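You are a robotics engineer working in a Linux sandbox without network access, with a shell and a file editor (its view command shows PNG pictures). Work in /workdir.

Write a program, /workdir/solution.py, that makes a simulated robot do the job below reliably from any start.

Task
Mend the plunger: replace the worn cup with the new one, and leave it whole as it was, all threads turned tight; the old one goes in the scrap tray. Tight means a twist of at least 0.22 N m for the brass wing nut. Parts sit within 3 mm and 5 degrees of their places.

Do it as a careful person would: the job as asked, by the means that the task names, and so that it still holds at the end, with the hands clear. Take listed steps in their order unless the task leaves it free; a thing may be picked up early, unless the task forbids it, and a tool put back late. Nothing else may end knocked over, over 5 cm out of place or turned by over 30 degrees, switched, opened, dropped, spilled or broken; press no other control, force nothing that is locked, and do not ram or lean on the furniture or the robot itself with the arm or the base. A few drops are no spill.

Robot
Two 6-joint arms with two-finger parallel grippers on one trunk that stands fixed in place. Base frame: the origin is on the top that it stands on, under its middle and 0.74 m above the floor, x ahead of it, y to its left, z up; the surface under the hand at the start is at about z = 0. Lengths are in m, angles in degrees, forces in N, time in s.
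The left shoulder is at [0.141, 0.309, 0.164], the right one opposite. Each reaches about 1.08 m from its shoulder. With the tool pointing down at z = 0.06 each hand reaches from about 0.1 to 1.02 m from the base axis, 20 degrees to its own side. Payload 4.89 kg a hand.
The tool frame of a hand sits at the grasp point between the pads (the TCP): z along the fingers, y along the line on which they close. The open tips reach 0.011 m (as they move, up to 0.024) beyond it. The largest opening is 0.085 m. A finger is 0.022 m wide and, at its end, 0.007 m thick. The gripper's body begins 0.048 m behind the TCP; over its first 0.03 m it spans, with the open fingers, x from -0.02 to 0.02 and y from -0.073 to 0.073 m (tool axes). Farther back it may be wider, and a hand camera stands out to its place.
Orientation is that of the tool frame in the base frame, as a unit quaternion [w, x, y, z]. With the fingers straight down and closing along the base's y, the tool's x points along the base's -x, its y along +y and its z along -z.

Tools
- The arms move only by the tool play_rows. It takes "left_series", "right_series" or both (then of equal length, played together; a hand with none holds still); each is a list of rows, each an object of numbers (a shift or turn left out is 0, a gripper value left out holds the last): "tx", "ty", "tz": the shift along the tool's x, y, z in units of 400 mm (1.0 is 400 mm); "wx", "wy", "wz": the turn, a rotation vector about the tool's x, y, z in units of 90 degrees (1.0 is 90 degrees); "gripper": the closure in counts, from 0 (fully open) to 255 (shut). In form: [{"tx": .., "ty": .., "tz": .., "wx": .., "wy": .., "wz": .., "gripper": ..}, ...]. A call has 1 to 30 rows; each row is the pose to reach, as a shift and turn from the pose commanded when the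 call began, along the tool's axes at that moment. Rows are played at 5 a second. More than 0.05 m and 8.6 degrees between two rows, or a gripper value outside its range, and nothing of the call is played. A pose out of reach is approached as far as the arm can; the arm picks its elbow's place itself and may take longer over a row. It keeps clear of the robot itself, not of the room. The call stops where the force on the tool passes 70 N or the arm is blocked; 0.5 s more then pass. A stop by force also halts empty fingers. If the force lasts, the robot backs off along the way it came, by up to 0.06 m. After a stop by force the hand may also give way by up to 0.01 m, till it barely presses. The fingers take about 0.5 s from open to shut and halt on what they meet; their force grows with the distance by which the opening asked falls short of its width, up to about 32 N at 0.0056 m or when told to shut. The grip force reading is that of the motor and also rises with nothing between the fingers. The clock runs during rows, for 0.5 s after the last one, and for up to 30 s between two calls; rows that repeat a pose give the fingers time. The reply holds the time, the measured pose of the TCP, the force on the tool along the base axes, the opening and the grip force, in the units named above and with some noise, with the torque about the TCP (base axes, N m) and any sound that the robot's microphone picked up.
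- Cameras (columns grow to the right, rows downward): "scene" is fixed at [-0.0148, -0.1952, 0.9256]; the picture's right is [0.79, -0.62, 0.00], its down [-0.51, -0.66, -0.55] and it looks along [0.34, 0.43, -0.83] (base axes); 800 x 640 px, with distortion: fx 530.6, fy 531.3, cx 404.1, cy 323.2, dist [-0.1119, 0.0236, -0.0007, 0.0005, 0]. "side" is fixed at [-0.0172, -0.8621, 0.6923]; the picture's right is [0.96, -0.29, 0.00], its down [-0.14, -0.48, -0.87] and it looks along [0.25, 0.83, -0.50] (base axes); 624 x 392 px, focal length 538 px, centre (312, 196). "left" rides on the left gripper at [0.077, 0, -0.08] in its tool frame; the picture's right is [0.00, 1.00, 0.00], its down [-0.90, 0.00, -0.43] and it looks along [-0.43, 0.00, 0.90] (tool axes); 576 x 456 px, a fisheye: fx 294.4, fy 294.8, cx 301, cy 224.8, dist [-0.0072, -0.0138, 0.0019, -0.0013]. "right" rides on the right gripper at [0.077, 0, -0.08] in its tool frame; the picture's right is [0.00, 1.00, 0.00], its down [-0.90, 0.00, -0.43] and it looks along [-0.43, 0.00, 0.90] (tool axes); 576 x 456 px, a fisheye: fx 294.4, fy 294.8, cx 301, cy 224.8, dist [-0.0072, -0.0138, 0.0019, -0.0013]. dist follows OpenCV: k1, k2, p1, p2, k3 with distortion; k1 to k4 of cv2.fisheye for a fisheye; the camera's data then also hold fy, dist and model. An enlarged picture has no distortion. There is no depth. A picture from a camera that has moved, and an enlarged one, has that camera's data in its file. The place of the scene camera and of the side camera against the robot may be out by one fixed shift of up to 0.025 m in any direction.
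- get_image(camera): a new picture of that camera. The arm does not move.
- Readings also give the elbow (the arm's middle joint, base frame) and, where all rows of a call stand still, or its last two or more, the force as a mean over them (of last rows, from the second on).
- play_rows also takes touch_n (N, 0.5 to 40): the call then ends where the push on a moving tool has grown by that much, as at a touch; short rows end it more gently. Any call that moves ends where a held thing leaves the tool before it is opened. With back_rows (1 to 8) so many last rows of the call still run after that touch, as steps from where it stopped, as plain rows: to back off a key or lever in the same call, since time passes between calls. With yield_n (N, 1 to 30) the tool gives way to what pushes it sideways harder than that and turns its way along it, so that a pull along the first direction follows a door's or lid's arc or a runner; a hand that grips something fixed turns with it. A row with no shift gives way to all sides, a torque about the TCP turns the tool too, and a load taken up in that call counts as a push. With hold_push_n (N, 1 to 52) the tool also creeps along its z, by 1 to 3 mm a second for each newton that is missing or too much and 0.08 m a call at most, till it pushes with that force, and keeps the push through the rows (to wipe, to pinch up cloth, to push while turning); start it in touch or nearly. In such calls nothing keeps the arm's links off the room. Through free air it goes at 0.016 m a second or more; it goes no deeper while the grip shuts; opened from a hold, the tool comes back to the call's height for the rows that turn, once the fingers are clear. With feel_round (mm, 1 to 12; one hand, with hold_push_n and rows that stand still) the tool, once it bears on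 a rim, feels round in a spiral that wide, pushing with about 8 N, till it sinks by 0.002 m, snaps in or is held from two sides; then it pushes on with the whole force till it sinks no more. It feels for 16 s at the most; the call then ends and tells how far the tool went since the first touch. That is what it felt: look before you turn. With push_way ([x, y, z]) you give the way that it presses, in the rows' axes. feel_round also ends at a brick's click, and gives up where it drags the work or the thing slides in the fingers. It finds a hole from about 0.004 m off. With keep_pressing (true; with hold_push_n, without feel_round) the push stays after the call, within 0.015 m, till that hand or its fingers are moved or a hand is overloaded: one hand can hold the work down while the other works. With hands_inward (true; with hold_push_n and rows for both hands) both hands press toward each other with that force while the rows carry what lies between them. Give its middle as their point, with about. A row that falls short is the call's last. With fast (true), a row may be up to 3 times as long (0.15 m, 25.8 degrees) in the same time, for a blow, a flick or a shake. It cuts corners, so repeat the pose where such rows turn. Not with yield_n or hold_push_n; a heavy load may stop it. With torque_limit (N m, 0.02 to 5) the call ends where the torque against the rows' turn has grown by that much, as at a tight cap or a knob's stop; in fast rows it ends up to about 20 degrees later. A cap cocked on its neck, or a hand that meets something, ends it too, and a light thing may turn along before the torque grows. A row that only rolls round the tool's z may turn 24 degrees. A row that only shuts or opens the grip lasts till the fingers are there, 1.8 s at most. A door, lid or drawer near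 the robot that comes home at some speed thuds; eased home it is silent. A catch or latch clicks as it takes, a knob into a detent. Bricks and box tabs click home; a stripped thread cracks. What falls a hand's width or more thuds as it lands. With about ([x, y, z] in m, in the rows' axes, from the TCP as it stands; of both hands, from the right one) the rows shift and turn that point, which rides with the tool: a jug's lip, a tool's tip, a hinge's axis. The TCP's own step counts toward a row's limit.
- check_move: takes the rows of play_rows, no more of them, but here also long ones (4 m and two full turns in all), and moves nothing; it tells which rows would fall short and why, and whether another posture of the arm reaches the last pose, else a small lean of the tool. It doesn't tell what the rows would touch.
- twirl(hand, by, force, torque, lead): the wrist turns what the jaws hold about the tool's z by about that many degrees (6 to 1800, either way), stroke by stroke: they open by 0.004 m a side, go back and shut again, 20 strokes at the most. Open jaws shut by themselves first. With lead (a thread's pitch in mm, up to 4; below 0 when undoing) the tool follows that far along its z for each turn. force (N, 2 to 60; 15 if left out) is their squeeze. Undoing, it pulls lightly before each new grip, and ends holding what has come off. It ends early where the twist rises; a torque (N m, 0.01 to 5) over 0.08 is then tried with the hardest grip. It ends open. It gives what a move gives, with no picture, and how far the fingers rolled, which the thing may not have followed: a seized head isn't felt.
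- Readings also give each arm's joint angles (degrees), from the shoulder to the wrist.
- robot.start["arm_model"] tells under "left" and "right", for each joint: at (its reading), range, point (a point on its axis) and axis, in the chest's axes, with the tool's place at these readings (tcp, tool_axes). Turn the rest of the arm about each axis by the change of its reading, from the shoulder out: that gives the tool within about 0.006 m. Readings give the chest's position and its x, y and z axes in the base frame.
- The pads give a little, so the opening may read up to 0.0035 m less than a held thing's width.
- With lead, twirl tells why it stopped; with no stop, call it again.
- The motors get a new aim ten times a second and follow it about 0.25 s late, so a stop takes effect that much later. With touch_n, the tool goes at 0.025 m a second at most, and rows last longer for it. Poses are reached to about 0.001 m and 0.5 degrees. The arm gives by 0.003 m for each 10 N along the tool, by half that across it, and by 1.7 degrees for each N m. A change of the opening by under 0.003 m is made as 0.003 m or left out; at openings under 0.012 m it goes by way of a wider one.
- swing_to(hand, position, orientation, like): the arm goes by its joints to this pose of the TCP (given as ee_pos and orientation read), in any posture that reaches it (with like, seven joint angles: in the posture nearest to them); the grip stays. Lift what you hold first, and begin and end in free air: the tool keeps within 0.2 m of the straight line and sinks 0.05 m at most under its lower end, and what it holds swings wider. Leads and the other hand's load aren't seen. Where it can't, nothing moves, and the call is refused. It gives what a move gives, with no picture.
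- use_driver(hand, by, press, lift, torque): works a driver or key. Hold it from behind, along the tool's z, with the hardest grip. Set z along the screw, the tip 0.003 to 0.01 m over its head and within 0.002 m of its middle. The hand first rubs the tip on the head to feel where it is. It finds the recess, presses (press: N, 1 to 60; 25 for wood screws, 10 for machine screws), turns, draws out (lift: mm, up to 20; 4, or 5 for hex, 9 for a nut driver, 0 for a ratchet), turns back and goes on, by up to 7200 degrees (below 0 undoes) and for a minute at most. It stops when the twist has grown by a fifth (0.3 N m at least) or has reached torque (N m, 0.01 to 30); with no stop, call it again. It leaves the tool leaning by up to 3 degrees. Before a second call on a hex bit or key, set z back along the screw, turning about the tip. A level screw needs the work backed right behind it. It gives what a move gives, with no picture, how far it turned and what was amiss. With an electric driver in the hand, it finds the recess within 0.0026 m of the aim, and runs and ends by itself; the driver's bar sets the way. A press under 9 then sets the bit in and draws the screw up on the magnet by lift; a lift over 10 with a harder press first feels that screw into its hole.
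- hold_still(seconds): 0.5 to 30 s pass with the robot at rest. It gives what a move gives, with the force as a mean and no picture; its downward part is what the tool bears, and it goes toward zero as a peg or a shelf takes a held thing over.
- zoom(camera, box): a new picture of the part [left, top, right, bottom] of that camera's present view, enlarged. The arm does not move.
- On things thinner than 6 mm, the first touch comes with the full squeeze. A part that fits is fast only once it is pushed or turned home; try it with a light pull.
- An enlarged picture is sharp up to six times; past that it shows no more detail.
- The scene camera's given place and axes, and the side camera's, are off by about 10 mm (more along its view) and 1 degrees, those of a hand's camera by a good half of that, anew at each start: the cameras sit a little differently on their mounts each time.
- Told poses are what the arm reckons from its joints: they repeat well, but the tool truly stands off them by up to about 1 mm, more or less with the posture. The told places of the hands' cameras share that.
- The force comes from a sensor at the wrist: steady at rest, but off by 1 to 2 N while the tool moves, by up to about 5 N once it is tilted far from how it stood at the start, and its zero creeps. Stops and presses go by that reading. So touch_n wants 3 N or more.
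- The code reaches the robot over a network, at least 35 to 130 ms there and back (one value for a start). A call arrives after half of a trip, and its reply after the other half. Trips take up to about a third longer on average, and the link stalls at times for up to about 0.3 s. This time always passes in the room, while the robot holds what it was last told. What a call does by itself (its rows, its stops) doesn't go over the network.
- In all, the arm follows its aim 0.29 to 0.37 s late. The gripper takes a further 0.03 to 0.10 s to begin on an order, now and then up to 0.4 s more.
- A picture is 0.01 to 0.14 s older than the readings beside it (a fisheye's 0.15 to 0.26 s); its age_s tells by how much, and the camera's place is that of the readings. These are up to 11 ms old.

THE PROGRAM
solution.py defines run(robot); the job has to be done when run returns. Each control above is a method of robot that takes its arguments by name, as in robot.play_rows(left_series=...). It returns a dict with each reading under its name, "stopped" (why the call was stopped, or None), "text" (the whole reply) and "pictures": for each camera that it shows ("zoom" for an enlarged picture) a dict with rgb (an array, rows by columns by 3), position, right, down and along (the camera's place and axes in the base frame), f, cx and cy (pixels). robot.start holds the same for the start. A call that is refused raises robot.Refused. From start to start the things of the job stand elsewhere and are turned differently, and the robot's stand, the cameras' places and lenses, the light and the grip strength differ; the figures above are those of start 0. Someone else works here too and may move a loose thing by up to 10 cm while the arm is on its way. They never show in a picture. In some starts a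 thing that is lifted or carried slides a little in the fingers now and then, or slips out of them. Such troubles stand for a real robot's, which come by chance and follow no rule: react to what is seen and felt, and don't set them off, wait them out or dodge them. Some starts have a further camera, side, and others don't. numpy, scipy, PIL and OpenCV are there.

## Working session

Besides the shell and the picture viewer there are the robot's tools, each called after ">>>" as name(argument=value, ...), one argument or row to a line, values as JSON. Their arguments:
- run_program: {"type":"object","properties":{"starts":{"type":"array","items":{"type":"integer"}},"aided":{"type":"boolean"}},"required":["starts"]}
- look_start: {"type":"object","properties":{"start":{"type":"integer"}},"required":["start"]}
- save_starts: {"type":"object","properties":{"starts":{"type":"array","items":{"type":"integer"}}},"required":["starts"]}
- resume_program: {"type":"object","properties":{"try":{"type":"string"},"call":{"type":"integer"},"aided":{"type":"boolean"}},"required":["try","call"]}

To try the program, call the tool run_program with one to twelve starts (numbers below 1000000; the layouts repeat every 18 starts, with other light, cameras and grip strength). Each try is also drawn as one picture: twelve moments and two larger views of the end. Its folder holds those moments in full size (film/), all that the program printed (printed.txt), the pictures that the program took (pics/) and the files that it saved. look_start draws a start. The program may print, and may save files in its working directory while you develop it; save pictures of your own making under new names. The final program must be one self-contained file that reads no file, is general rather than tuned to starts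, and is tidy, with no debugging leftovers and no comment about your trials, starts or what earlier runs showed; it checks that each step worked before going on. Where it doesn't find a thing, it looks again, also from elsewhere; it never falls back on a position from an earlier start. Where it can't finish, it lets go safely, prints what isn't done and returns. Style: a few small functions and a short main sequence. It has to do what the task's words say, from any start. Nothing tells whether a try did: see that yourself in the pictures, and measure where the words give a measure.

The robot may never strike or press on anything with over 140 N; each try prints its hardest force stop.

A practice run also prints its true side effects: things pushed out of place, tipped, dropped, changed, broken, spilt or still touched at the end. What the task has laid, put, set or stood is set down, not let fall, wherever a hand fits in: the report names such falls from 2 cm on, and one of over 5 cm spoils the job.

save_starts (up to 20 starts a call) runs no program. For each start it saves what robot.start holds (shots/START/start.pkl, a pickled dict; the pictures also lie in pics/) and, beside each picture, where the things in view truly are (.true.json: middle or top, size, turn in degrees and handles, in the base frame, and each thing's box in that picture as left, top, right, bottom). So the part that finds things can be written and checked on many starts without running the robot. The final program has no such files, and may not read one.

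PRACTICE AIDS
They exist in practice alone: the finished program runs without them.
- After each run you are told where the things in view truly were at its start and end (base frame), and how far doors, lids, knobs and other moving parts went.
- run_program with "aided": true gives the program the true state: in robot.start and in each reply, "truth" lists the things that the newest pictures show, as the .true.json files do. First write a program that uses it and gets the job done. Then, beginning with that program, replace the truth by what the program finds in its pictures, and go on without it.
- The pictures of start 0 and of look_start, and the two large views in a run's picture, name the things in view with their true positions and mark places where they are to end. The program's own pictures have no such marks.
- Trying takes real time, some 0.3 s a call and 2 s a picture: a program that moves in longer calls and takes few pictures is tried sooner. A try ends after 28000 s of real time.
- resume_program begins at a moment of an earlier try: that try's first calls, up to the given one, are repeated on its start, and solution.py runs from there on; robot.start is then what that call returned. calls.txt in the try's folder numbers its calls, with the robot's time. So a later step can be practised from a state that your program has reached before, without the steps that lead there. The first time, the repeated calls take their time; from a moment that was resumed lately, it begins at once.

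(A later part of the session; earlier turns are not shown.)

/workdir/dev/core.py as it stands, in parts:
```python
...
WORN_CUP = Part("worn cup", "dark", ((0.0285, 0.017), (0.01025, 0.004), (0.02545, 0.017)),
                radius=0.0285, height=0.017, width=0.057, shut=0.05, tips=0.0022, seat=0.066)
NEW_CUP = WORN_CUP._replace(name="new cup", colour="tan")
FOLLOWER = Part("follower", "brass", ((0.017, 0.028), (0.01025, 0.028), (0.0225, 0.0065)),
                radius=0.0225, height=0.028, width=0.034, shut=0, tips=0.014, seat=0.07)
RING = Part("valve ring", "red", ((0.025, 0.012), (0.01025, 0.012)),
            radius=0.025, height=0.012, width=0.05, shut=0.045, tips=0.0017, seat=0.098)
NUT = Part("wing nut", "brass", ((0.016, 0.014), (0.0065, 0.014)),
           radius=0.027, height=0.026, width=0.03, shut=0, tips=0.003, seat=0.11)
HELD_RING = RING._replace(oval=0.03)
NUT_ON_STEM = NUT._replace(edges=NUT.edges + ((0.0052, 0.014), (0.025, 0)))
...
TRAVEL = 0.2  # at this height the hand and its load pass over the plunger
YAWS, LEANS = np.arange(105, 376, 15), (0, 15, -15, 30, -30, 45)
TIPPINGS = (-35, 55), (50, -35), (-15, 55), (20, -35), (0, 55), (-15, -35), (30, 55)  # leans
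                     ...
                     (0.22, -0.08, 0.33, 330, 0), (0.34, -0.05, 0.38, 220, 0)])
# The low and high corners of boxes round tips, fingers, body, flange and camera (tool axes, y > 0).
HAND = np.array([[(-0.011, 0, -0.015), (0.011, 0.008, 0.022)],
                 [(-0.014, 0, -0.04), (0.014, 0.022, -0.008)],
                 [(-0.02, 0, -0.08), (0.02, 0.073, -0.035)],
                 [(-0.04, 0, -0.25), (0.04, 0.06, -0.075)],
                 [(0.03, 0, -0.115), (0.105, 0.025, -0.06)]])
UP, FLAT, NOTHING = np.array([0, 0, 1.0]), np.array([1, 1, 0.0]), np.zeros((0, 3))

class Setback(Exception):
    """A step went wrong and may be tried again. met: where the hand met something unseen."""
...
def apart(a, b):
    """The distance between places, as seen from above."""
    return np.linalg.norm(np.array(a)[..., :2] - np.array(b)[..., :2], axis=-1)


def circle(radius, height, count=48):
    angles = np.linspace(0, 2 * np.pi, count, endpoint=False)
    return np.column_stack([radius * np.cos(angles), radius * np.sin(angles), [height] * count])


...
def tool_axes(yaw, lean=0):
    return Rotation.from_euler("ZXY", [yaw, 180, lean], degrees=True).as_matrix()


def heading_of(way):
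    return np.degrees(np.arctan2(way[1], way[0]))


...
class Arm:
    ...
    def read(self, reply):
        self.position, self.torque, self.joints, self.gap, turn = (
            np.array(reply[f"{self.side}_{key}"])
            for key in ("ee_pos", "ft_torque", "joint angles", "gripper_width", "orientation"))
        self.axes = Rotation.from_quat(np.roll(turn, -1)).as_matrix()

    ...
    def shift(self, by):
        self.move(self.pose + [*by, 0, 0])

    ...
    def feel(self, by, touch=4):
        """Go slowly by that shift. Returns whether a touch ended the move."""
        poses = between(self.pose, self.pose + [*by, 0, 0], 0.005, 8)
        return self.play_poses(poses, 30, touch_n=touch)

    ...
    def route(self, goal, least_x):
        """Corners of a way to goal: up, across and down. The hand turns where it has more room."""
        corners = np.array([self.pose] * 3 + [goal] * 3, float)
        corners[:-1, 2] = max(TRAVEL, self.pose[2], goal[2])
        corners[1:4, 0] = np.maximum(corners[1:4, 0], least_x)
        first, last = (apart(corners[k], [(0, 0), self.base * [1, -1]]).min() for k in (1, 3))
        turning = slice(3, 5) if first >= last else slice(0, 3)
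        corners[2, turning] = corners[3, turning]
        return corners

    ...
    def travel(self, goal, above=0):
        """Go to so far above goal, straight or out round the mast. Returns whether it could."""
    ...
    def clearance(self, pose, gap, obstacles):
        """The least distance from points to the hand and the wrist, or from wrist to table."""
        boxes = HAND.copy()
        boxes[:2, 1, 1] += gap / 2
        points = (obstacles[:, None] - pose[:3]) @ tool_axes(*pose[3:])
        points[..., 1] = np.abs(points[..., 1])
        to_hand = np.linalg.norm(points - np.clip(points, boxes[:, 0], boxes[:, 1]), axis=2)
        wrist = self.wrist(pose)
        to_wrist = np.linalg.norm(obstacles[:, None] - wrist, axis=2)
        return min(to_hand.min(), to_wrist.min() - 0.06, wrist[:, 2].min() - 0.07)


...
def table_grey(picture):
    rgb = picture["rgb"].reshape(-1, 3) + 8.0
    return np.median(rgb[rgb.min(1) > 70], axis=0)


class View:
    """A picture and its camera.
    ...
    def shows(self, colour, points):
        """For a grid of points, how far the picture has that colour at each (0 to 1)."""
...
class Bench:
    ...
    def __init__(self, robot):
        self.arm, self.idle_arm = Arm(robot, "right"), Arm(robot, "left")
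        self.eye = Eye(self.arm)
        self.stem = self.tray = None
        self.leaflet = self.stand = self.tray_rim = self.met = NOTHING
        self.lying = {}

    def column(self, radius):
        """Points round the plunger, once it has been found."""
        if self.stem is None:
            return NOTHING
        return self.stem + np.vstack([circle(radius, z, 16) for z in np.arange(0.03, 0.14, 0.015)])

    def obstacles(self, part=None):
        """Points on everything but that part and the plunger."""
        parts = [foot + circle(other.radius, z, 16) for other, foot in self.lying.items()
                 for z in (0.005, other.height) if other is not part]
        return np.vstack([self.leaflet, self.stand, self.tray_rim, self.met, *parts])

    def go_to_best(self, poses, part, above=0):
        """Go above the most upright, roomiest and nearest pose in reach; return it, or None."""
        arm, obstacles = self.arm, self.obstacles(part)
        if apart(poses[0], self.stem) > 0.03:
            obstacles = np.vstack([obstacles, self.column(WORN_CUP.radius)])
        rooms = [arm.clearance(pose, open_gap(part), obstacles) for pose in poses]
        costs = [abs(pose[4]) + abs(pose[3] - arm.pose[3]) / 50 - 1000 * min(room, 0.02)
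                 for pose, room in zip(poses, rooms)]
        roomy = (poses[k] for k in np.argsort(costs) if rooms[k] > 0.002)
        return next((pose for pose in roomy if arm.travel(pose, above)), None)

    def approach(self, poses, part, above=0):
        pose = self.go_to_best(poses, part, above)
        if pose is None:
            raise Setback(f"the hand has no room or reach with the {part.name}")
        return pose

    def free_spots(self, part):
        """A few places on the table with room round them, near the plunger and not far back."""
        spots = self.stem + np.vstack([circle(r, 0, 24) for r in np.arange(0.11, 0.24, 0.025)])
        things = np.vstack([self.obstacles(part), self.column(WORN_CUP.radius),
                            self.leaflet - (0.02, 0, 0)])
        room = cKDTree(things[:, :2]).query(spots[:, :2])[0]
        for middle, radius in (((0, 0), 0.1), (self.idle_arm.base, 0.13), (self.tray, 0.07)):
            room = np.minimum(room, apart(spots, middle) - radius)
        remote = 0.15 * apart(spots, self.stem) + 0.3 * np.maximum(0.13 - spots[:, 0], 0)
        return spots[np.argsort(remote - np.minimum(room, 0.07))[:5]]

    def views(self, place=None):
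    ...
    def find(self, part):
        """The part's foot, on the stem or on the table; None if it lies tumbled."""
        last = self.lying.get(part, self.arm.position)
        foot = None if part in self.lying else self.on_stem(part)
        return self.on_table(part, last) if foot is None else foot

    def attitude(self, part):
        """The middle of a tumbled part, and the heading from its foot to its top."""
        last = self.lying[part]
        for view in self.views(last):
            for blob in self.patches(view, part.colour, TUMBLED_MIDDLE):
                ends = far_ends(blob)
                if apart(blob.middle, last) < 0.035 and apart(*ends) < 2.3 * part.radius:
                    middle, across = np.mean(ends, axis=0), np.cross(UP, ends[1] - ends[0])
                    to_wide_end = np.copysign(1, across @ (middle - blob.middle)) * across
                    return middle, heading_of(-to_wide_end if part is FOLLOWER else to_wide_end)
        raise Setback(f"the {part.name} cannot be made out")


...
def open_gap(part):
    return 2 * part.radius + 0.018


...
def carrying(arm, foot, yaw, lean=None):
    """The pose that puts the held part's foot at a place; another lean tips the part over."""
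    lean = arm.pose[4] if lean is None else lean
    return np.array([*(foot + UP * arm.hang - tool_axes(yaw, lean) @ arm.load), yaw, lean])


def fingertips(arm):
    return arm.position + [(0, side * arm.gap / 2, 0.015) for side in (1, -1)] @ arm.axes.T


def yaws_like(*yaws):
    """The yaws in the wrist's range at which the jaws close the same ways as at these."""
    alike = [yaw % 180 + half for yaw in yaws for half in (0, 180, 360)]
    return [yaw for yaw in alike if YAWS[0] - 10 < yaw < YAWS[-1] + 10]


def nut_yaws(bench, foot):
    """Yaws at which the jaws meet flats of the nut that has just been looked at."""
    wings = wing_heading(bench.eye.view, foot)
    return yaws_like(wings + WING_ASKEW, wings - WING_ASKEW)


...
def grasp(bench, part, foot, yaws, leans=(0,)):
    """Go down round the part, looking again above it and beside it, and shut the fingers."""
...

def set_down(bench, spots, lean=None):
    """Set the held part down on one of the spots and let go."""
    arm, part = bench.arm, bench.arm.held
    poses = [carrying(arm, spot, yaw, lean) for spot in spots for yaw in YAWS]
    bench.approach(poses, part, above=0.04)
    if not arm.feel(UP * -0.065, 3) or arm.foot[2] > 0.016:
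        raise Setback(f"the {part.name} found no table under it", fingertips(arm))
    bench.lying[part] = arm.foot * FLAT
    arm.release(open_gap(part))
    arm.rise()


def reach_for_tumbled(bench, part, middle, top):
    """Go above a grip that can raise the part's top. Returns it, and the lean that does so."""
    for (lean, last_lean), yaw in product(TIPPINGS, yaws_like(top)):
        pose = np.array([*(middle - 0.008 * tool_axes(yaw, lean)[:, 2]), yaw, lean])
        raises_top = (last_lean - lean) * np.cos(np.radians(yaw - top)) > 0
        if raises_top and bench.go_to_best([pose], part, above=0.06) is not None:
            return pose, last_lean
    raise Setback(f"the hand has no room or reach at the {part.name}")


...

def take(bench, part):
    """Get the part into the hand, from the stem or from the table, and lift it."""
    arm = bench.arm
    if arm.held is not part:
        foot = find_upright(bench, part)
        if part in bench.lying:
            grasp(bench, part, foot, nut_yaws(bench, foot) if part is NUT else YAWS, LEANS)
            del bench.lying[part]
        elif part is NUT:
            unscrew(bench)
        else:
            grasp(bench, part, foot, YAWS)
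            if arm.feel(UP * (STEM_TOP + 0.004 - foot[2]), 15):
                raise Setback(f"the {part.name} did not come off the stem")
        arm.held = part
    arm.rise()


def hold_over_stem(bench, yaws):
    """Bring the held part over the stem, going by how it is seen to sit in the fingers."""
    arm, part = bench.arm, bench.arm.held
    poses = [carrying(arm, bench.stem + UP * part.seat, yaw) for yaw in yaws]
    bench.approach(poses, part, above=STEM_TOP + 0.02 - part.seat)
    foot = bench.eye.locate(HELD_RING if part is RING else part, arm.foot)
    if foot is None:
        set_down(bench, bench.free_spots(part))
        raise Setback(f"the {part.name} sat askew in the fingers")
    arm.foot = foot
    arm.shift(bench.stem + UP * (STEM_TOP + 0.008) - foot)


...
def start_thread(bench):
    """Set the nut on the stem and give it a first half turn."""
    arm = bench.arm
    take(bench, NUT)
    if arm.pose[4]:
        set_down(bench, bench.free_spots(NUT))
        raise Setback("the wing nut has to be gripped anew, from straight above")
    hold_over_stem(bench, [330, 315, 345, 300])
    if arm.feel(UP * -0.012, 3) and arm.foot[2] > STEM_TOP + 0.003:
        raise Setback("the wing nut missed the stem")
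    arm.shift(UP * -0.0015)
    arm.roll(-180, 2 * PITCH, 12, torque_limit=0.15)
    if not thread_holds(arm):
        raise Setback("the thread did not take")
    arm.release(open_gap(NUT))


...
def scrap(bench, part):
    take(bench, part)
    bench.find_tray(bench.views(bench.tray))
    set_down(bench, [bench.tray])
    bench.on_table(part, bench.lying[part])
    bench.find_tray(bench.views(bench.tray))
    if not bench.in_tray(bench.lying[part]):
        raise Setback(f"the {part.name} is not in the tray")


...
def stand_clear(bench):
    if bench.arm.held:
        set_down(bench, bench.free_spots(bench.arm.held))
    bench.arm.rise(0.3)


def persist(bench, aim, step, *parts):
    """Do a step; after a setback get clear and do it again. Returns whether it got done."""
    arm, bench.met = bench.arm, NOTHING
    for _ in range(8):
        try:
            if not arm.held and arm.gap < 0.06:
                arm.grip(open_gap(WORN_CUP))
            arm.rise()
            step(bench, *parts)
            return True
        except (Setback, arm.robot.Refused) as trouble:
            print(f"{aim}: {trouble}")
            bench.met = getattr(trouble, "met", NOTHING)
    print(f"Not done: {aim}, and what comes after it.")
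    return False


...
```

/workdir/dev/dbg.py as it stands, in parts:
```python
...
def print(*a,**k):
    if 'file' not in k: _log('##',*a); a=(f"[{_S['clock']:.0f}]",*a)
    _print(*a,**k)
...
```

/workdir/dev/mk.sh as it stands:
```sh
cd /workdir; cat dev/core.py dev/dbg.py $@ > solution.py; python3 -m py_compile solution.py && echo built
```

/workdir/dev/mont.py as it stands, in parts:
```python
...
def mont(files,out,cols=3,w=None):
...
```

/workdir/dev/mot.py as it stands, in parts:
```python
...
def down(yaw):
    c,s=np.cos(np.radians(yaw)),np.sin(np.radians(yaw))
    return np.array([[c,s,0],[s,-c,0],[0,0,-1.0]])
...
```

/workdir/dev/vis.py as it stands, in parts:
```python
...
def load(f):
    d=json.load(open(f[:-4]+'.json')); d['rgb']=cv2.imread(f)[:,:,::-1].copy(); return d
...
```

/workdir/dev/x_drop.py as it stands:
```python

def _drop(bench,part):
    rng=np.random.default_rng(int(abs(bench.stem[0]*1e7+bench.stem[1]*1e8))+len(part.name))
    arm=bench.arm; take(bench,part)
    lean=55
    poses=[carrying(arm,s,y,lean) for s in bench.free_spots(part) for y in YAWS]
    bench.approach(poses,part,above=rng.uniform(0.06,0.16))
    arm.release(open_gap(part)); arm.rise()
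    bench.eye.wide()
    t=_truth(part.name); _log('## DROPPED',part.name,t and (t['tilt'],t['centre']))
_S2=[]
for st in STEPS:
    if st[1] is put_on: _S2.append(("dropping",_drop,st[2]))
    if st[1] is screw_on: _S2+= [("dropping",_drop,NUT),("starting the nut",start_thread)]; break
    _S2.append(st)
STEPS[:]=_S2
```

```bash
cd /workdir; python3 - <<'E'
import json,glob
f=sorted(glob.glob('shots/0/pics/*right*.true.json')+glob.glob('shots/0/pics/*scene*.true.json'))
for p in f[-1:]:
    d=json.load(open(p))
    for t in (d if isinstance(d,list) else d.get('things',d)): print(t)
E
for s in 141 140 132 130 138 139 143; do echo == $s; grep -E "^## " runs/017_start$s/log.txt | cut -c1-150 | uniq -c | head -20; done
```

```text
{'name': 'new cup', 'centre': [0.36, 0.194, 0.009], 'size': [0.057, 0.057, 0.017], 'yaw': 0.0, 'tilt': 0, 'foot_top_z': [0.0, 0.017], 'box': [404, 335, 433, 363]}
{'name': 'brass follower', 'centre': [0.27, 0.15, 0.084], 'size': [0.045, 0.045, 0.028], 'yaw': -90.0, 'tilt': 0, 'foot_top_z': [0.07, 0.098], 'box': [385, 374, 410, 384]}
{'name': 'red valve ring', 'centre': [0.27, 0.15, 0.104], 'size': [0.05, 0.05, 0.012], 'yaw': -90.0, 'tilt': 0, 'foot_top_z': [0.098, 0.11], 'box': [383, 352, 411, 380]}
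{'name': 'brass wing nut', 'centre': [0.27, 0.15, 0.123], 'size': [0.054, 0.032, 0.026], 'yaw': -90.0, 'tilt': 0, 'foot_top_z': [0.11, 0.136], 'box': [386, 346, 408, 373]}
{'name': 'worn cup', 'centre': [0.27, 0.15, 0.075], 'size': [0.057, 0.057, 0.017], 'yaw': -90.0, 'tilt': 0, 'foot_top_z': [0.066, 0.083], 'box': [382, 366, 413, 388]}
{'name': 'scrap', 'top': [0.26, -0.065, 0.004], 'size': [0.144, 0.104], 'yaw': -90.0}
{'name': 'leaflet', 'centre': [0.565, 0.336, 0.133], 'size': [0.42, 0.193, 0.265], 'yaw': -82.0, 'tilt': 0, 'foot_top_z': [0.0, 0.265], 'box': [353, 112, 547, 339]}
{'name': 'scrap tray', 'centre': [0.26, -0.065, 0.015], 'size': [0.15, 0.11, 0.03], 'yaw': -90.0, 'tilt': 0, 'foot_top_z': [0.0, 0.03], 'box': [420, 426, 522, 530]}
== 141
      1 ## DROPPED new cup (0, [0.147, 0.147, 0.009])
      8 ## putting on the new cup: the hand has no room or reach with the new cup
      1 ## Not done: putting on the new cup, and what comes after it.
== 140
      1 ## DROPPED new cup (0, [0.172, 0.224, 0.009])
      1 ## DROPPED follower (0, [0.37, 0.009, 0.014])
      1 ## DROPPED valve ring (154, [0.141, 0.156, 0.016])
      8 ## putting on the valve ring: the hand has no room or reach with the valve ring
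      1 ## Not done: putting on the valve ring, and what comes after it.
== 132
      1 ## DROPPED new cup (173, [0.153, 0.187, 0.012])
      1 ## putting on the new cup: the hand has no room or reach at the new cup
      2 ## putting on the new cup: the new cup is not where it was
      1 ## putting on the new cup: the hand has no room or reach at the new cup
      2 ## putting on the new cup: the new cup is not where it was
      1 ## putting on the new cup: the hand has no room or reach at the new cup
      1 ## putting on the new cup: the new cup is not where it was
      1 ## Not done: putting on the new cup, and what comes after it.
== 130
      1 ## DROPPED new cup (14, [0.177, 0.008, 0.015])
      2 ## putting on the new cup: the new cup is not where it was
      1 ## putting on the new cup: the hand has no room or reach with the new cup
      1 ## putting on the new cup: the new cup is not where it was
      1 ## putting on the new cup: the hand has no room or reach with the new cup
      1 ## putting on the new cup: the new cup is not where it was
      2 ## putting on the new cup: the hand has no room or reach with the new cup
      1 ## Not done: putting on the new cup, and what comes after it.
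== 138
      1 ## DROPPED new cup (0, [0.248, 0.229, 0.009])
      1 ## DROPPED follower (0, [0.201, 0.195, 0.014])
      1 ## DROPPED valve ring (180, [0.384, 0.13, 0.006])
      1 ## DROPPED wing nut (137, [0.116, 0.077, 0.012])
      5 ## starting the nut: the wing nut is not where it was
      1 ## The plunger is mended.
== 139
      8 ## dropping: the hand has no room or reach with the new cup
      1 ## Not done: dropping, and what comes after it.
== 143
      1 ## dropping: the new cup is not where it was
      1 ## DROPPED new cup (0, [0.069, 0.153, 0.009])
      1 ## DROPPED follower (105, [0.201, -0.059, 0.02])
      1 ## DROPPED valve ring (180, [0.229, 0.235, 0.006])
      1 ## DROPPED wing nut (90, [0.224, 0.07, 0.015])
      3 ## starting the nut: the wing nut slipped out of the fingers
      1 ## The plunger is mended.
```

View /workdir/start0/pics/000_side.png

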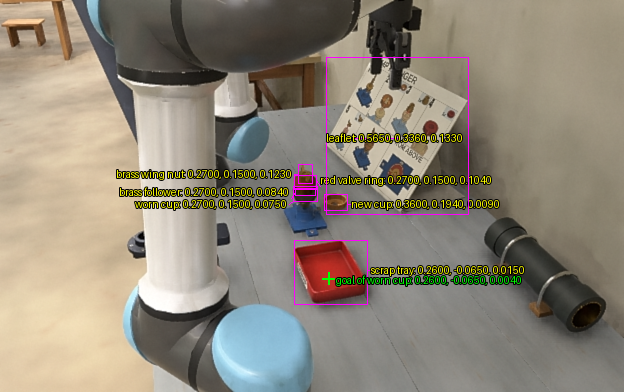

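```bash
cd /workdir; cat dev/mont.py dev/vis.py; for s in 141 140 132 130; do ls runs/017_start$s/pics | grep right | grep png | tail -3; done; python3 - <<'E'
import sys,glob
sys.path.insert(0,'dev')
from mont import mont
fs=[]
for s in (141,140,132,130):
    f=sorted(glob.glob(f'runs/017_start{s}/pics/*_right.png'))
    fs.append(f[-1])
    f=sorted(glob.glob(f'runs/017_start{s}/pics/*_zoom*.png'))
    fs.append(f[-1])
print(fs)
mont(fs,'/tmp/m.png',4,480)
E
```

```text
import sys, cv2, numpy as np
def mont(files,out,cols=3,w=None):
    ims=[cv2.imread(f) if isinstance(f,str) else f for f in files]
    w=w or ims[0].shape[1]; h=int(ims[0].shape[0]*w/ims[0].shape[1])
    res=[]
    for f,i in zip(files,ims):
        i=cv2.resize(i,(w,h),interpolation=cv2.INTER_AREA)
        if isinstance(f,str): cv2.putText(i,f.split('/')[-1][:-4],(5,15),0,0.5,(0,255,0),1)
        res.append(i)
    while len(res)%cols: res.append(np.zeros_like(res[0]))
    cv2.imwrite(out,np.vstack([np.hstack(res[i:i+cols]) for i in range(0,len(res),cols)]))
if __name__=='__main__':
    mont(sys.argv[4:],sys.argv[1],int(sys.argv[2]),int(sys.argv[3]))
import cv2, json, glob, re, numpy as np
from scipy.optimize import minimize, least_squares
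from scipy.spatial.transform import Rotation
np.set_printoptions(precision=4, suppress=True, linewidth=200)
def load(f):
    d=json.load(open(f[:-4]+'.json')); d['rgb']=cv2.imread(f)[:,:,::-1].copy(); return d
class View:
    def __init__(self, picture, mount=np.zeros(6)):
        told = np.column_stack([picture[k] for k in ("right", "down", "along")])
        self.rgb = np.asarray(picture["rgb"], np.float32)
        self.axes = told @ Rotation.from_rotvec(mount[3:]).as_matrix()
        self.place = np.array(picture["position"]) + told @ mount[:3]
        self.focal = np.array([picture["f"], picture.get("fy", picture["f"])])
        self.centre = np.array([picture["cx"], picture["cy"]])
        self.dist = picture.get("dist")
    def pixels(self, points):
        q = (np.asarray(points) - self.place) @ self.axes
        if self.dist is None:
            return q[..., :2] / q[..., 2:] * self.focal + self.centre
        r = np.linalg.norm(q[..., :2], axis=-1, keepdims=True) + 1e-9
        t = np.arctan2(r, q[..., 2:])
        return q[..., :2] / r * t * np.polyval([*self.dist[::-1], 1], t * t) * self.focal + self.centre
    def rays(self, pixels):
        xy = (np.asarray(pixels, float) - self.centre) / self.focal
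        if self.dist is not None:
            t = seen = np.linalg.norm(xy, axis=-1, keepdims=True) + 1e-9
            for _ in range(6):
                t = seen / np.polyval([*self.dist[::-1], 1], t * t)
            xy = xy / seen * np.tan(np.minimum(t, 1.5))
        d = np.concatenate([xy, np.ones_like(xy[..., :1])], axis=-1) @ self.axes.T
        return d / np.linalg.norm(d, axis=-1, keepdims=True)
def sample(image, uv):
    flat = uv.reshape(-1, uv.shape[-2], 2).astype(np.float32)
    return cv2.remap(image, flat, None, cv2.INTER_LINEAR).reshape(*uv.shape[:-1], -1)
def gradients(view, blur):
    smooth = cv2.GaussianBlur(np.log(view.rgb + 30), (0, 0), blur)
    gx, gy = cv2.Sobel(smooth, -1, 1, 0), cv2.Sobel(smooth, -1, 0, 1)
    noise = 2.5*np.median(np.sqrt((gx**2 + gy**2).sum(2)))
    return gx / noise, gy / noise
def outline(circles, tilt=(0,0), n=48):
    a = np.linspace(0, 2*np.pi, n, endpoint=False)
    ring = np.column_stack([np.cos(a), np.sin(a), 0*a]); tang=np.column_stack([-np.sin(a), np.cos(a), 0*a])
    R = Rotation.from_rotvec([*tilt, 0]).as_matrix()
    return np.vstack([r*ring + [0,0,h] for r,h in circles]) @ R.T, np.vstack([tang]*len(circles)) @ R.T
def contrast(view, grads, circles, feet, tilt=(0,0)):
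    pts, tang = outline(circles, tilt)
    pts = np.asarray(feet)[..., None, :] + pts
    uv = view.pixels(pts)
    t = view.pixels(pts + 1e-4*tang) - uv
    t /= np.linalg.norm(t, axis=-1, keepdims=True)
    gx, gy = sample(grads[0], uv), sample(grads[1], uv)
    across = ((gx*t[...,1:] - gy*t[...,:1])**2).sum(-1)
    along = ((gx*t[...,:1] + gy*t[...,1:])**2).sum(-1)
    return np.log((1+across)/(1+4*along))
def draw(view,circles,foot,tilt=(0,0),col=(0,255,0),img=None):
    if img is None: img=np.ascontiguousarray(view.rgb[:,:,::-1].astype(np.uint8))
    for u in view.pixels(outline(circles,tilt)[0]+foot): cv2.circle(img,(int(round(u[0]*8)),int(round(u[1]*8))),8,col,-1,cv2.LINE_AA,3)
    return img
def grid(centre, reach, step):
    ax=[c+np.arange(-r, r+1e-9, s) if r else [c] for c,r,s in zip(centre,reach,step)]
    return np.stack(np.meshgrid(*ax,indexing='ij'),-1).reshape(-1,3)
def nm(f,n,size=0.5):
    r=minimize(f,np.zeros(n),method='Nelder-Mead',options=dict(initial_simplex=np.vstack([np.zeros(n),np.eye(n)*size]),xatol=0.01,fatol=1e-3,maxfev=4000))
    return r.x,-r.fun
def fit(v,C,P,reach,step=(0.0008,0.0008,0.003)):
    g=gradients(v,2.5)
    G=grid(P,reach,step)
    s=np.concatenate([contrast(v,g,C,G[i:i+2000]).mean(-1) for i in range(0,len(G),2000)])
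    p=G[s.argmax()]
    g=gradients(v,1.3)
    x,s=nm(lambda x:-contrast(v,g,C,p+x*1e-3).mean(),3)
    return p+x*1e-3,s,g
def calibrate(sights,z):
    def misfit(x):
        out=[]
        for pic,q in sights:
            v=View(pic,x[:6]); e=(np.array([*x[6:],z])-v.place)@v.axes-q
            u=q/np.linalg.norm(q); out.append((e-0.7*u*(e@u))/0.0002)
        return np.concatenate([*out,x[:3]/0.008,x[3:6]/0.01])
    r=least_squares(misfit,np.zeros(8),x_scale=0.01,loss='soft_l1')
    return r.x[:6],r.x[6:],r.fun[:-6]*0.2
291_right.png
294_right.png
298_right.png
383_right.png
386_right.png
389_right.png
563_right.png
569_right.png
575_right.png
416_right.png
425_right.png
428_right.png
['runs/017_start141/pics/298_right.png', 'runs/017_start141/pics/299_zoom.png', 'runs/017_start140/pics/389_right.png', 'runs/017_start140/pics/390_zoom.png', 'runs/017_start132/pics/575_right.png', 'runs/017_start132/pics/582_zoom.png', 'runs/017_start130/pics/428_right.png', 'runs/017_start130/pics/429_zoom.png']
```

View /tmp/m.png

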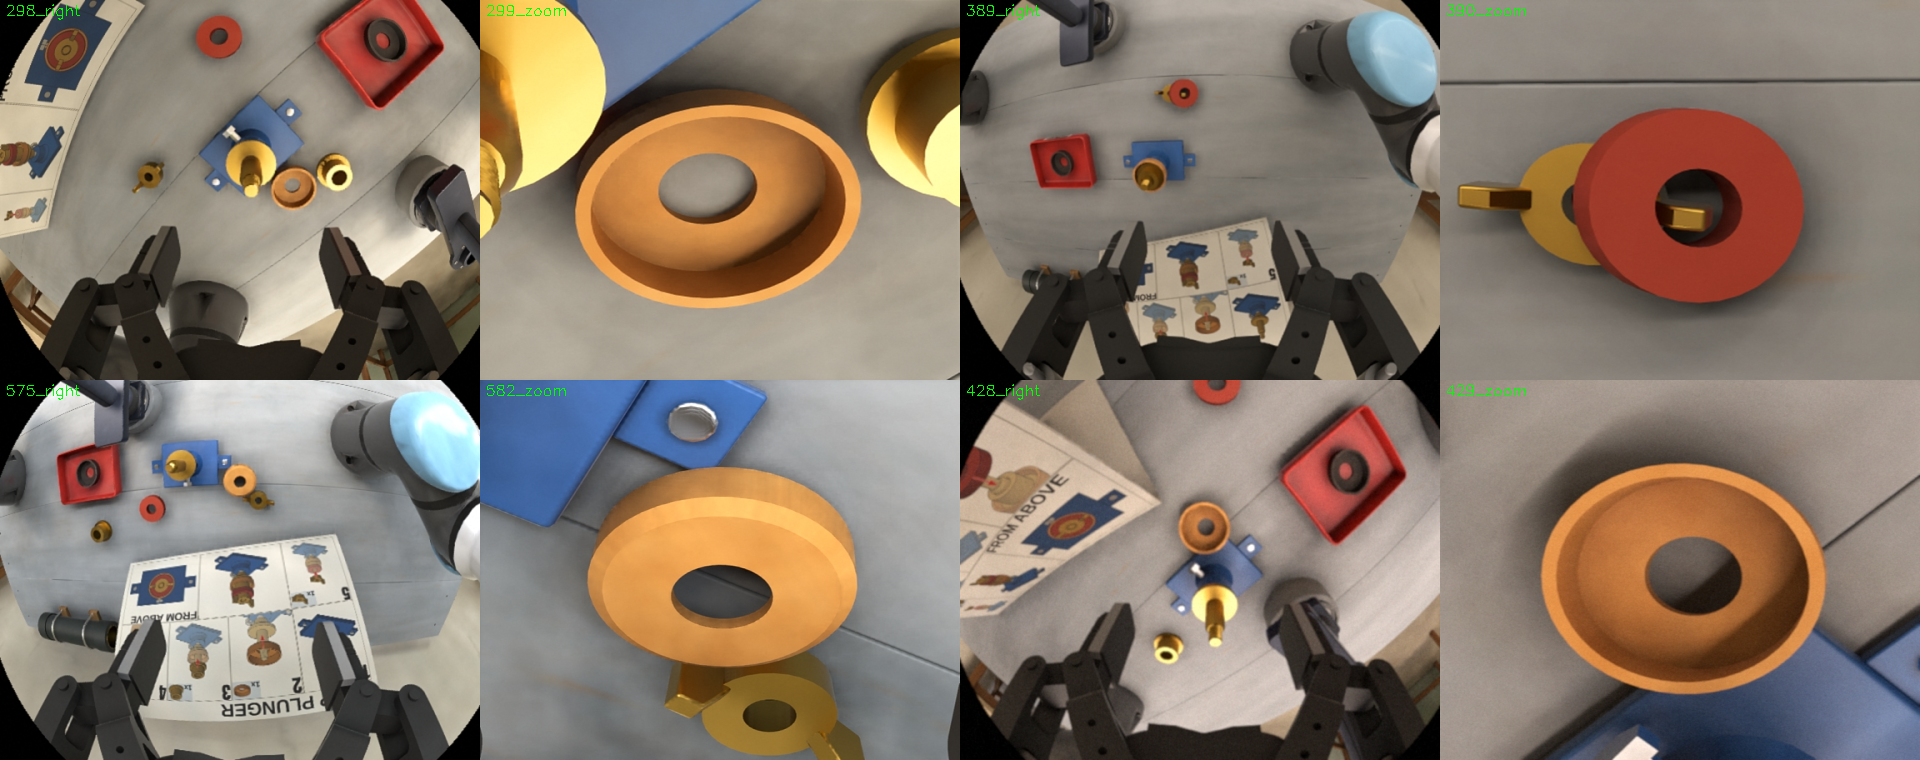

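```bash
cd /workdir; grep -n "check:" runs/017_start139/log.txt | cut -c1-200 | sed 's/^[0-9]*://' | sort | uniq -c | sort -rn | head; grep -E "MOUNT|LEAFLET" runs/017_start139/log.txt | tail -2 | cut -c1-260; grep -B3 -m1 "check:" runs/017_start139/log.txt | cut -c1-200; cat /tmp/spots.py | head -60
cat > /tmp/stand.py <<'E'
import sys,glob,re
sys.path.insert(0,'/workdir/dev')
import numpy as np, cv2
from core import *
from vis import load
from mont import mont
ims=[]
for s in (141,140,132,130,138,139,142,143):
    d=f'/workdir/runs/017_start{s}'
    L=open(d+'/log.txt').read()
    m=re.findall(r'MOUNT \[(.*?)\] \[(.*?)\]',L)[-1]
    mount=np.array(m[0].split(),float); stem=np.array(m[1].split(),float)*FLAT
    fs=sorted(glob.glob(d+'/pics/*_right.png'))
    fs=[f for f in fs if not f.split('/')[-1].startswith('000')][:3]
    views=[]
    for f in fs:
        p=load(f)
        for k in('position','right','down','along'): p[k]=np.array(p[k])
        views.append(View(p,mount,table_grey(p)))
    x,y=np.mgrid[-0.1:0.1:0.002,-0.1:0.1:0.002]
    g=stem+np.dstack([x,y,np.full_like(x,0.012)])
    sh=np.mean([v.shows('blue',g) for v in views],axis=0)
    ims.append(cv2.cvtColor(np.uint8(sh*255),cv2.COLOR_GRAY2BGR))
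mont(ims,'/tmp/m.png',4,300)
E
python3 /tmp/stand.py
```

```text
     16    check: right hand would fall short: row 7 (row 7: the arm would meet the other arm; short by 0.185 m and 2.0 degrees; no clear posture reaches the last pose 
     16    check: right hand would fall short: row 7 (row 7: the arm would meet the other arm; short by 0.169 m and 0.0 degrees; no clear posture reaches the last pose 
     16    check: right hand would fall short: row 6, 7, 8 (row 6: the arm would meet the other arm; short by 0.0 m and 31.0 degrees; no clear posture reaches the last 
     16    check: right hand would fall short: row 6, 7, 8 (row 6: the arm would meet the other arm; short by 0.0 m and 24.0 degrees; no clear posture reaches the last 
     16    check: right hand would fall short: row 5, 6, 7, 8, 9 (row 5: the arm would meet the other arm; short by 0.0 m and 3.0 degrees; no clear posture reaches the 
     16    check: right hand would fall short: row 5, 6, 7, 8, 9 (row 5: the arm would meet the other arm; short by 0.0 m and 15.0 degrees; no clear posture reaches the
     16    check: right hand would fall short: row 5, 6, 7, 8 (row 5: the arm would meet the other arm; short by 0.0 m and 4.0 degrees; no clear posture reaches the las
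     16    check: right hand would fall short: row 5, 6, 7, 8 (row 5: the arm would meet the other arm; short by 0.0 m and 33.0 degrees; no clear posture reaches the la
     16    check: right hand would fall short: row 5, 6, 7, 8 (row 5: the arm would meet the other arm; short by 0.0 m and 26.0 degrees; no clear posture reaches the la
     16    check: right hand would fall short: row 5, 6, 7, 8 (row 5: the arm would meet the other arm; short by 0.0 m and 24.0 degrees; no clear posture reaches the la
   MOUNT [-0.0059 -0.0008  0.0017  0.0071  0.0006  0.0015] [0.2701 0.0993 0.11  ]
   LEAFLET 1404 [ 0.442   0.4482 -0.    ] [ 0.4153 -0.0611  0.    ] {'name': 'leaflet', 'centre': [0.53, 0.215, 0.133], 'size': [0.42, 0.193, 0.265], 'yaw': -93.0, 'tilt': 0, 'foot_top_z': [0.0, 0.265]} 0.3
#198 [275.7] take/grasp/feel p=[0.2391, 0.3248, 0.0222] yaw=14.5 lean=-0.3 F=[0.5, -0.5, 0.8] Tz=0.01 w=0.0749 g=0.0 
#199 [277.5] take/grasp/close_on/grip p=[0.2391, 0.3247, 0.0223] yaw=14.5 lean=-0.3 F=[0.3, -0.4, 0.7] Tz=0.01 w=0.056 g=22.3 
#200 [279.5] take/rise/shift/move p=[0.2391, 0.3239, 0.2018] yaw=14.5 lean=-0.3 F=[0.8, -1.2, 0.1] Tz=-0.02 w=0.056 g=22.6 
   check: right hand would fall short: row 5, 6, 7 (row 5: the arm would meet the robot's body; short by 0.191 m and 0.0 degrees; no clear posture reaches the l
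import sys,glob,re,json,types; sys.path.insert(0,'dev')
import numpy as np, cv2, core
from core import *
np.set_printoptions(precision=3,suppress=True,linewidth=200)
def layout(n):
    T={}
    for f in glob.glob(f'shots/{n}/pics/*.true.json'):
        for t in json.load(open(f))['things']: T[t['name']]=t
    return T
tiles=[]
for n in range(18):
    T=layout(n); b=Bench.__new__(Bench)
    b.idle_arm=types.SimpleNamespace(base=np.array([0.06,0.42]))
    b.stem=np.array(T['brass wing nut']['centre'])*FLAT; b.met=NOTHING
    b.tray=b.stem+[-0.01,-0.215,0.004]
    c=b.tray*FLAT+np.array([(x,y,0.03) for x,y in((-.075,-.055),(.075,-.055),(.075,.055),(-.075,.055))])[:,[0,1,2]]
    c=b.tray*FLAT+np.array([(x,y,0.03) for x,y in((-.055,-.075),(.055,-.075),(.055,.075),(-.055,.075))])
    b.tray_rim=np.vstack(np.linspace(c,np.roll(c,1,0),16))
    b.stand=b.stem+np.array([(x,y,0.012) for x in np.arange(-.04,.041,.01) for y in np.arange(-.045,.046,.01)]+[(0,s*0.062,0.012) for s in(1,-1)])
    if 'leaflet' not in T: T['leaflet']=dict(centre=[0.375,0.175,0.133],yaw=-81) if n==6 else None
    L=T['leaflet']; back,side=tool_axes(L['yaw']+90).T[:2]; m=np.array(L['centre'])*FLAT
    b.leaflet=np.array([m+(-0.098+z*LEAFLET_SLOPE)*back+s*side+z*UP for s in np.arange(-.235,.235,.01) for z in np.arange(0,.265,.01)])
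    b.lying={NEW_CUP:np.array(T['new cup']['centre'])*FLAT}
    im=np.full((330,300,3),255,np.uint8); px=lambda p:(int(200-p[1]*400),int(250-p[0]*400))
    for p in np.vstack([b.leaflet[::27],b.stand,b.tray_rim]): cv2.circle(im,px(p),1,(0,0,0),-1)
    cv2.circle(im,px((0,0)),16,(90,90,90),-1); cv2.circle(im,px((0.06,0.42)),30,(90,90,90),-1)
    cv2.circle(im,px(b.lying[NEW_CUP]),11,(0,140,255),-1); cv2.line(im,px((-.17,1)),px((-.17,-1)),(0,0,0))
    out=[]
    for part,col in((NUT,(0,200,200)),(RING,(0,0,255)),(FOLLOWER,(200,100,0))):
        s=b.free_spots(part); b.lying[part]=s[0]; out.append(s[0][:2])
        for q in s: cv2.circle(im,px(q),2,col,-1)
        cv2.circle(im,px(s[0]),int(part.radius*400),col,2)
    cv2.putText(im,str(n),(5,15),0,.5,(0,0,0)); cv2.rectangle(im,(0,0),(299,329),(0,0,0)); tiles.append(im)
    print(n,b.stem[:2],np.array(out).tolist().__repr__()[:0],*out)
from mont import mont
mont(tiles,'/tmp/m.png',6)
```

View /tmp/m.png

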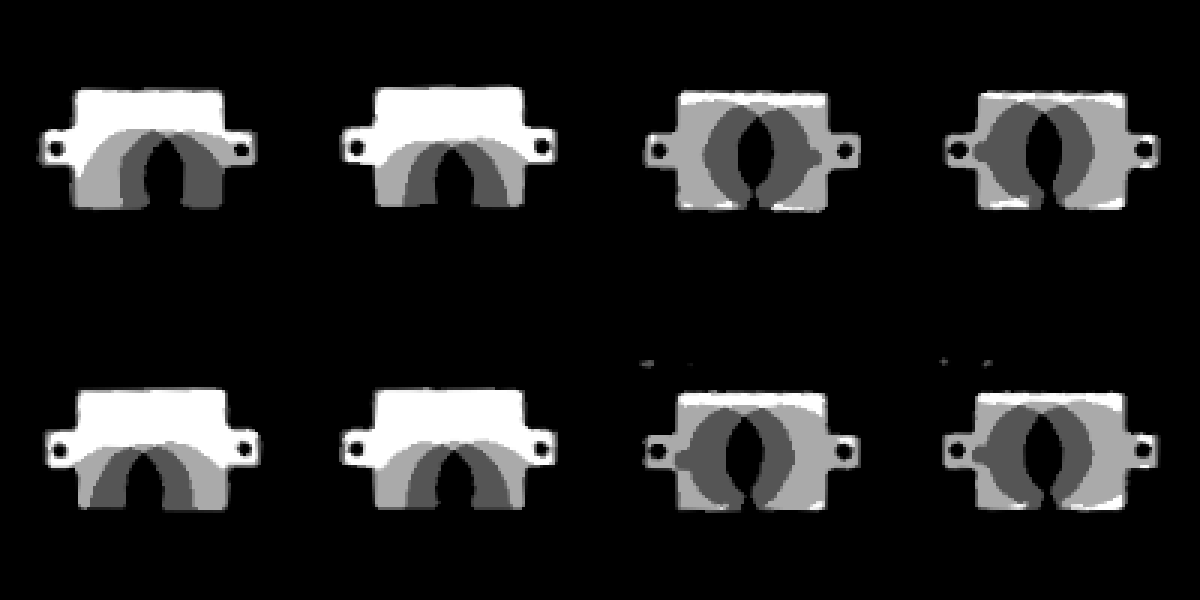

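```bash
cd /workdir; cp dev/core.py dev/core_v3.py; python3 - <<'E'
s=open('dev/core.py').read()
def rep(a,b):
    global s
    assert s.count(a)==1,(s.count(a),a)
    s=s.replace(a,b)
rep('''# The low and high corners of boxes round tips, fingers, body, flange and camera (tool axes, y > 0).
HAND = np.array([[(-0.011, 0, -0.015), (0.011, 0.008, 0.022)],
                 [(-0.014, 0, -0.04), (0.014, 0.022, -0.008)],
                 [(-0.02, 0, -0.08), (0.02, 0.073, -0.035)],
                 [(-0.04, 0, -0.25), (0.04, 0.06, -0.075)],
                 [(0.03, 0, -0.115), (0.105, 0.025, -0.06)]])
''','''# Boxes round the shut tips, fingers, body, flange and camera: middle and half size, in tool axes.
HAND = np.array([[(0, 0, 0.0035), (0.011, 0.008, 0.0185)],
                 [(0, 0, -0.024), (0.014, 0.022, 0.016)],
                 [(0, 0, -0.0575), (0.02, 0.073, 0.0225)],
                 [(0, 0, -0.1625), (0.04, 0.06, 0.0875)],
                 [(0.0675, 0, -0.0875), (0.0375, 0.025, 0.0275)]])
''')
rep('''        corners[:-1, 2] = max(TRAVEL, self.pose[2], goal[2])
''','''        corners[:-1, 2] = max(TRAVEL + 0.001 * np.abs(corners[:, 4]).max(), self.pose[2], goal[2])
''')
rep('''        """The least distance from points to the hand and the wrist, or from wrist to table."""
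        boxes = HAND.copy()
        boxes[:2, 1, 1] += gap / 2
        points = (obstacles[:, None] - pose[:3]) @ tool_axes(*pose[3:])
        points[..., 1] = np.abs(points[..., 1])
        to_hand = np.linalg.norm(points - np.clip(points, boxes[:, 0], boxes[:, 1]), axis=2)
        wrist = self.wrist(pose)
        to_wrist = np.linalg.norm(obstacles[:, None] - wrist, axis=2)
        return min(to_hand.min(), to_wrist.min() - 0.06, wrist[:, 2].min() - 0.07)
''','''        """How far hand and wrist keep off points and the wrist off the table; below 0 they meet."""
        points = (obstacles[:, None] - pose[:3]) @ tool_axes(*pose[3:])
        outside = np.abs(points - HAND[:, 0]) - HAND[:, 1]
        outside[:, :2, 1] -= gap / 2
        wrist = self.wrist(pose)
        to_wrist = np.linalg.norm(obstacles[:, None] - wrist, axis=2) - 0.06
        return np.concatenate([outside.max(2), to_wrist], axis=1).min(initial=wrist.min(0)[2] - 0.07)
''')
rep('''        self.lying = {}

    def column(self, radius):
        """Points round the plunger, once it has been found."""
        if self.stem is None:
            return NOTHING
        return self.stem + np.vstack([circle(radius, z, 16) for z in np.arange(0.03, 0.14, 0.015)])

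    def obstacles(self, part=None):
        """Points on everything but that part and the plunger."""
        parts = [foot + circle(other.radius, z, 16) for other, foot in self.lying.items()
                 for z in (0.005, other.height) if other is not part]
        return np.vstack([self.leaflet, self.stand, self.tray_rim, self.met, *parts])

    def go_to_best(self, poses, part, above=0):
        """Go above the most upright, roomiest and nearest pose in reach; return it, or None."""
        arm, obstacles = self.arm, self.obstacles(part)
        if apart(poses[0], self.stem) > 0.03:
            obstacles = np.vstack([obstacles, self.column(WORN_CUP.radius)])
        rooms = [arm.clearance(pose, open_gap(part), obstacles) for pose in poses]
        costs = [abs(pose[4]) + abs(pose[3] - arm.pose[3]) / 50 - 1000 * min(room, 0.02)
                 for pose, room in zip(poses, rooms)]
        roomy = (poses[k] for k in np.argsort(costs) if rooms[k] > 0.002)
        return next((pose for pose in roomy if arm.travel(pose, above)), None)

    def approach(self, poses, part, above=0):
        pose = self.go_to_best(poses, part, above)
        if pose is None:
            raise Setback(f"the hand has no room or reach with the {part.name}")
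        return pose

    def free_spots(self, part):
        """A few places on the table with room round them, near the plunger and not far back."""
        spots = self.stem + np.vstack([circle(r, 0, 24) for r in np.arange(0.11, 0.24, 0.025)])
        things = np.vstack([self.obstacles(part), self.column(WORN_CUP.radius),
                            self.leaflet - (0.02, 0, 0)])
''','''        self.lying = {}  # the feet of the parts that are neither on the stem nor in the hand
        self.tried = []  # where the hand has reached for a part in vain

    def column(self, radius):
        """Points round the plunger, once it has been found. Above its parts it is slim."""
        if self.stem is None:
            return NOTHING
        top = max(0.066 if part in self.lying else part.seat + part.height for part in PARTS)
        return self.stem + np.vstack([circle(radius if z < top + 0.015 else 0.01, z, 16)
                                      for z in np.arange(0.03, 0.14, 0.015)])

    def low_things(self, part):
        """Points on the stand, the tray, what the hand has met and all parts but that one."""
        parts = [foot + circle(other.radius, z, 16) for other, foot in self.lying.items()
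                 for z in (0.005, other.height) if other is not part]
        return np.vstack([self.stand, self.tray_rim, self.met, *parts])

    def go_to_best(self, poses, part, above=0, brush=False):
        """Go above the roomiest, most upright and nearest pose in reach; return it, or None.

        With brush, and for want of better, the pose may be one that touches low things.
        """
        arm, tall = self.arm, self.leaflet
        if apart(poses[0], self.stem) > 0.03:
            tall = np.vstack([tall, self.column(WORN_CUP.radius)])
        to_tall, to_low = (np.array([arm.clearance(pose, open_gap(part), things) for pose in poses])
                           for things in (tall, self.low_things(part)))
        rooms = np.minimum(to_tall, to_low)
        costs = np.interp(rooms, (-0.02, 0.004, 0.02), (500, 16, 0))
        costs += [abs(pose[4]) + abs(pose[3] - arm.pose[3]) / 50 for pose in poses]
        roomy = (poses[k] for k in costs.argsort() if (to_tall if brush else rooms)[k] > 0.002)
        return next((pose for pose in roomy if arm.travel(pose, above)), None)

    def approach(self, poses, part, above=0):
        pose = self.go_to_best(poses, part, above, brush=True)
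        if pose is None:
            raise Setback(f"the hand has no room or reach at the {part.name}")
        return pose

    def free_spots(self, part):
        """Places on the table with room round them, those near the plunger and in front first."""
        spots = self.stem + np.vstack([circle(r, 0, 24) for r in np.arange(0.11, 0.24, 0.025)])
        things = np.vstack([self.low_things(part), self.leaflet - (0.02, 0, 0)])
''')
rep('''        return spots[np.argsort(remote - np.minimum(room, 0.07))[:5]]
''','''        return [spots[k] for k in np.argsort(remote - np.minimum(room, 0.07)) if room[k] > 0.04]
''')
rep('''HELD_RING = RING''','''PARTS = WORN_CUP, NEW_CUP, FOLLOWER, RING, NUT
HELD_RING = RING''')
rep('''                    return middle, heading_of(-to_wide_end if part is FOLLOWER else to_wide_end)
''','''                    to_top = -to_wide_end if part is FOLLOWER else to_wide_end
                    return (middle + blob.middle) / 2, heading_of(to_top)
''')
rep('''def set_down(bench, spots, lean=None):
    """Set the held part down on one of the spots and let go."""
    arm, part = bench.arm, bench.arm.held
    poses = [carrying(arm, spot, yaw, lean) for spot in spots for yaw in YAWS]
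    bench.approach(poses, part, above=0.04)
    if not''','''def set_down(bench, spot=None, lean=None):
    """Set the held part down on that spot, or on the first free one in reach, and let go."""
    arm, part = bench.arm, bench.arm.held
    spots = bench.free_spots(part) if spot is None else [spot]
    choices = ([carrying(arm, spot, yaw, lean) for yaw in YAWS] for spot in spots)
    if all(bench.go_to_best(poses, part, above=0.04) is None for poses in choices):
        raise Setback(f"there is no place in reach for the {part.name}")
    if not''')
i=s.index('def reach_for_tumbled'); j=s.index('def take(bench')
s=s[:i]+'''def reach_for_awkward(bench, part, middle, top):
    """Go above a grip on a part that lies badly. Returns it, and the lean for setting it down.

    In the open it is a grip that can raise the part's top; between other things, any grip.
    """
    def grip(yaw, lean):
        return np.array([*(middle - 0.008 * tool_axes(yaw, lean)[:, 2]), yaw, lean])

    if apart(bench.low_things(part), middle).min() > part.radius + 0.005:
        for (lean, last_lean), yaw in product(TIPPINGS, yaws_like(top)):
            raises_top = (last_lean - lean) * np.cos(np.radians(yaw - top)) > 0
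            if raises_top and bench.go_to_best([grip(yaw, lean)], part, above=0.06) is not None:
                return grip(yaw, lean), last_lean
    return bench.approach([grip(*turn) for turn in product(YAWS, LEANS)], part, above=0.06), None


def rearrange(bench, part):
    """Set a part that lies badly down in the open, tipped over by up to a quarter turn."""
    arm, (middle, top) = bench.arm, bench.attitude(part)
    arm.grip(open_gap(part))
    pose, last_lean = reach_for_awkward(bench, part, middle, top)
    arm.feel(UP * -0.075)
    tips = fingertips(arm)
    if arm.position[2] > pose[2] + 0.012:
        raise Setback(f"a finger met something at the {part.name}", tips)
    arm.shift(UP * (0.0095 - 0.0001 * abs(pose[4])))  # the tips move forward as they shut
    if arm.grip(part.shut) or arm.gap < part.shut + 0.001:
        raise Setback(f"the fingers did not close on the {part.name}", tips)
    arm.held, arm.foot, arm.hang = part, middle, part.radius
    del bench.lying[part]
    bench.tried = []
    set_down(bench, lean=last_lean)


def find_upright(bench, part):
    """The part's foot. It is rearranged first if it lies tumbled or has twice escaped the grip."""
    for _ in range(6):
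        foot = bench.find(part)
        if foot is not None and sum(apart(foot, place) < 0.012 for place in bench.tried) < 2:
            return foot
        rearrange(bench, part)
    raise Setback(f"the {part.name} will not stand upright")


'''+s[j:]
rep('''            grasp(bench, part, foot, nut_yaws(bench, foot) if part is NUT else YAWS, LEANS)
            del bench.lying[part]
''','''            bench.tried.append(foot)
            grasp(bench, part, foot, nut_yaws(bench, foot) if part is NUT else YAWS, LEANS)
            del bench.lying[part]
            bench.tried = []
''')
rep('''        set_down(bench, bench.free_spots(part))
        raise Setback(f"the {part.name} sat askew''','''        set_down(bench)
        raise Setback(f"the {part.name} sat askew''')
rep("set_down(bench, bench.free_spots(NUT))","set_down(bench)")
rep('''    take(bench, part)
    set_down(bench, bench.free_spots(part))''','''    take(bench, part)
    set_down(bench)''')
rep("set_down(bench, [bench.tray])","set_down(bench, bench.tray)")
rep("set_down(bench, bench.free_spots(bench.arm.held))","set_down(bench)")
rep("for _ in range(8):\n        try:","for _ in range(12):\n        try:")
open('dev/core.py','w').write(s)
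E
awk 'length>100{print FILENAME": "FNR}' dev/core.py; grep -n "obstacles(" dev/core.py; wc -l dev/core.py
python3 - <<'E'
s=open('/workdir/dev/x_drop.py').read()
s=s.replace('''    poses=[carrying(arm,s,y,lean) for s in bench.free_spots(part) for y in YAWS]
    bench.approach(poses,part,above=rng.uniform(0.06,0.16))
''','''    up=rng.uniform(0.06,0.16)
    for s in bench.free_spots(part):
        if bench.go_to_best([carrying(arm,s,y,lean) for y in YAWS],part,above=up) is not None: break
''')
open('/workdir/dev/x_drop.py','w').write(s)
E
```

```text
dev/core.py: 234
960 dev/core.py
```

```bash
cd /workdir; python3 - <<'E'
s=open('dev/core.py').read()
a='''        return np.concatenate([outside.max(2), to_wrist], axis=1).min(initial=wrist.min(0)[2] - 0.07)
'''
b='''        return np.hstack([outside.max(2), to_wrist]).min(initial=wrist[:, 2].min() - 0.07)
'''
assert a in s
open('dev/core.py','w').write(s.replace(a,b))
E
awk 'length>100{print FILENAME": "FNR}' dev/core.py; python3 -m pyflakes dev/core.py 2>&1 | head; bash dev/mk.sh dev/x_drop.py
```

```text
python3.13: No module named pyflakes
built
```

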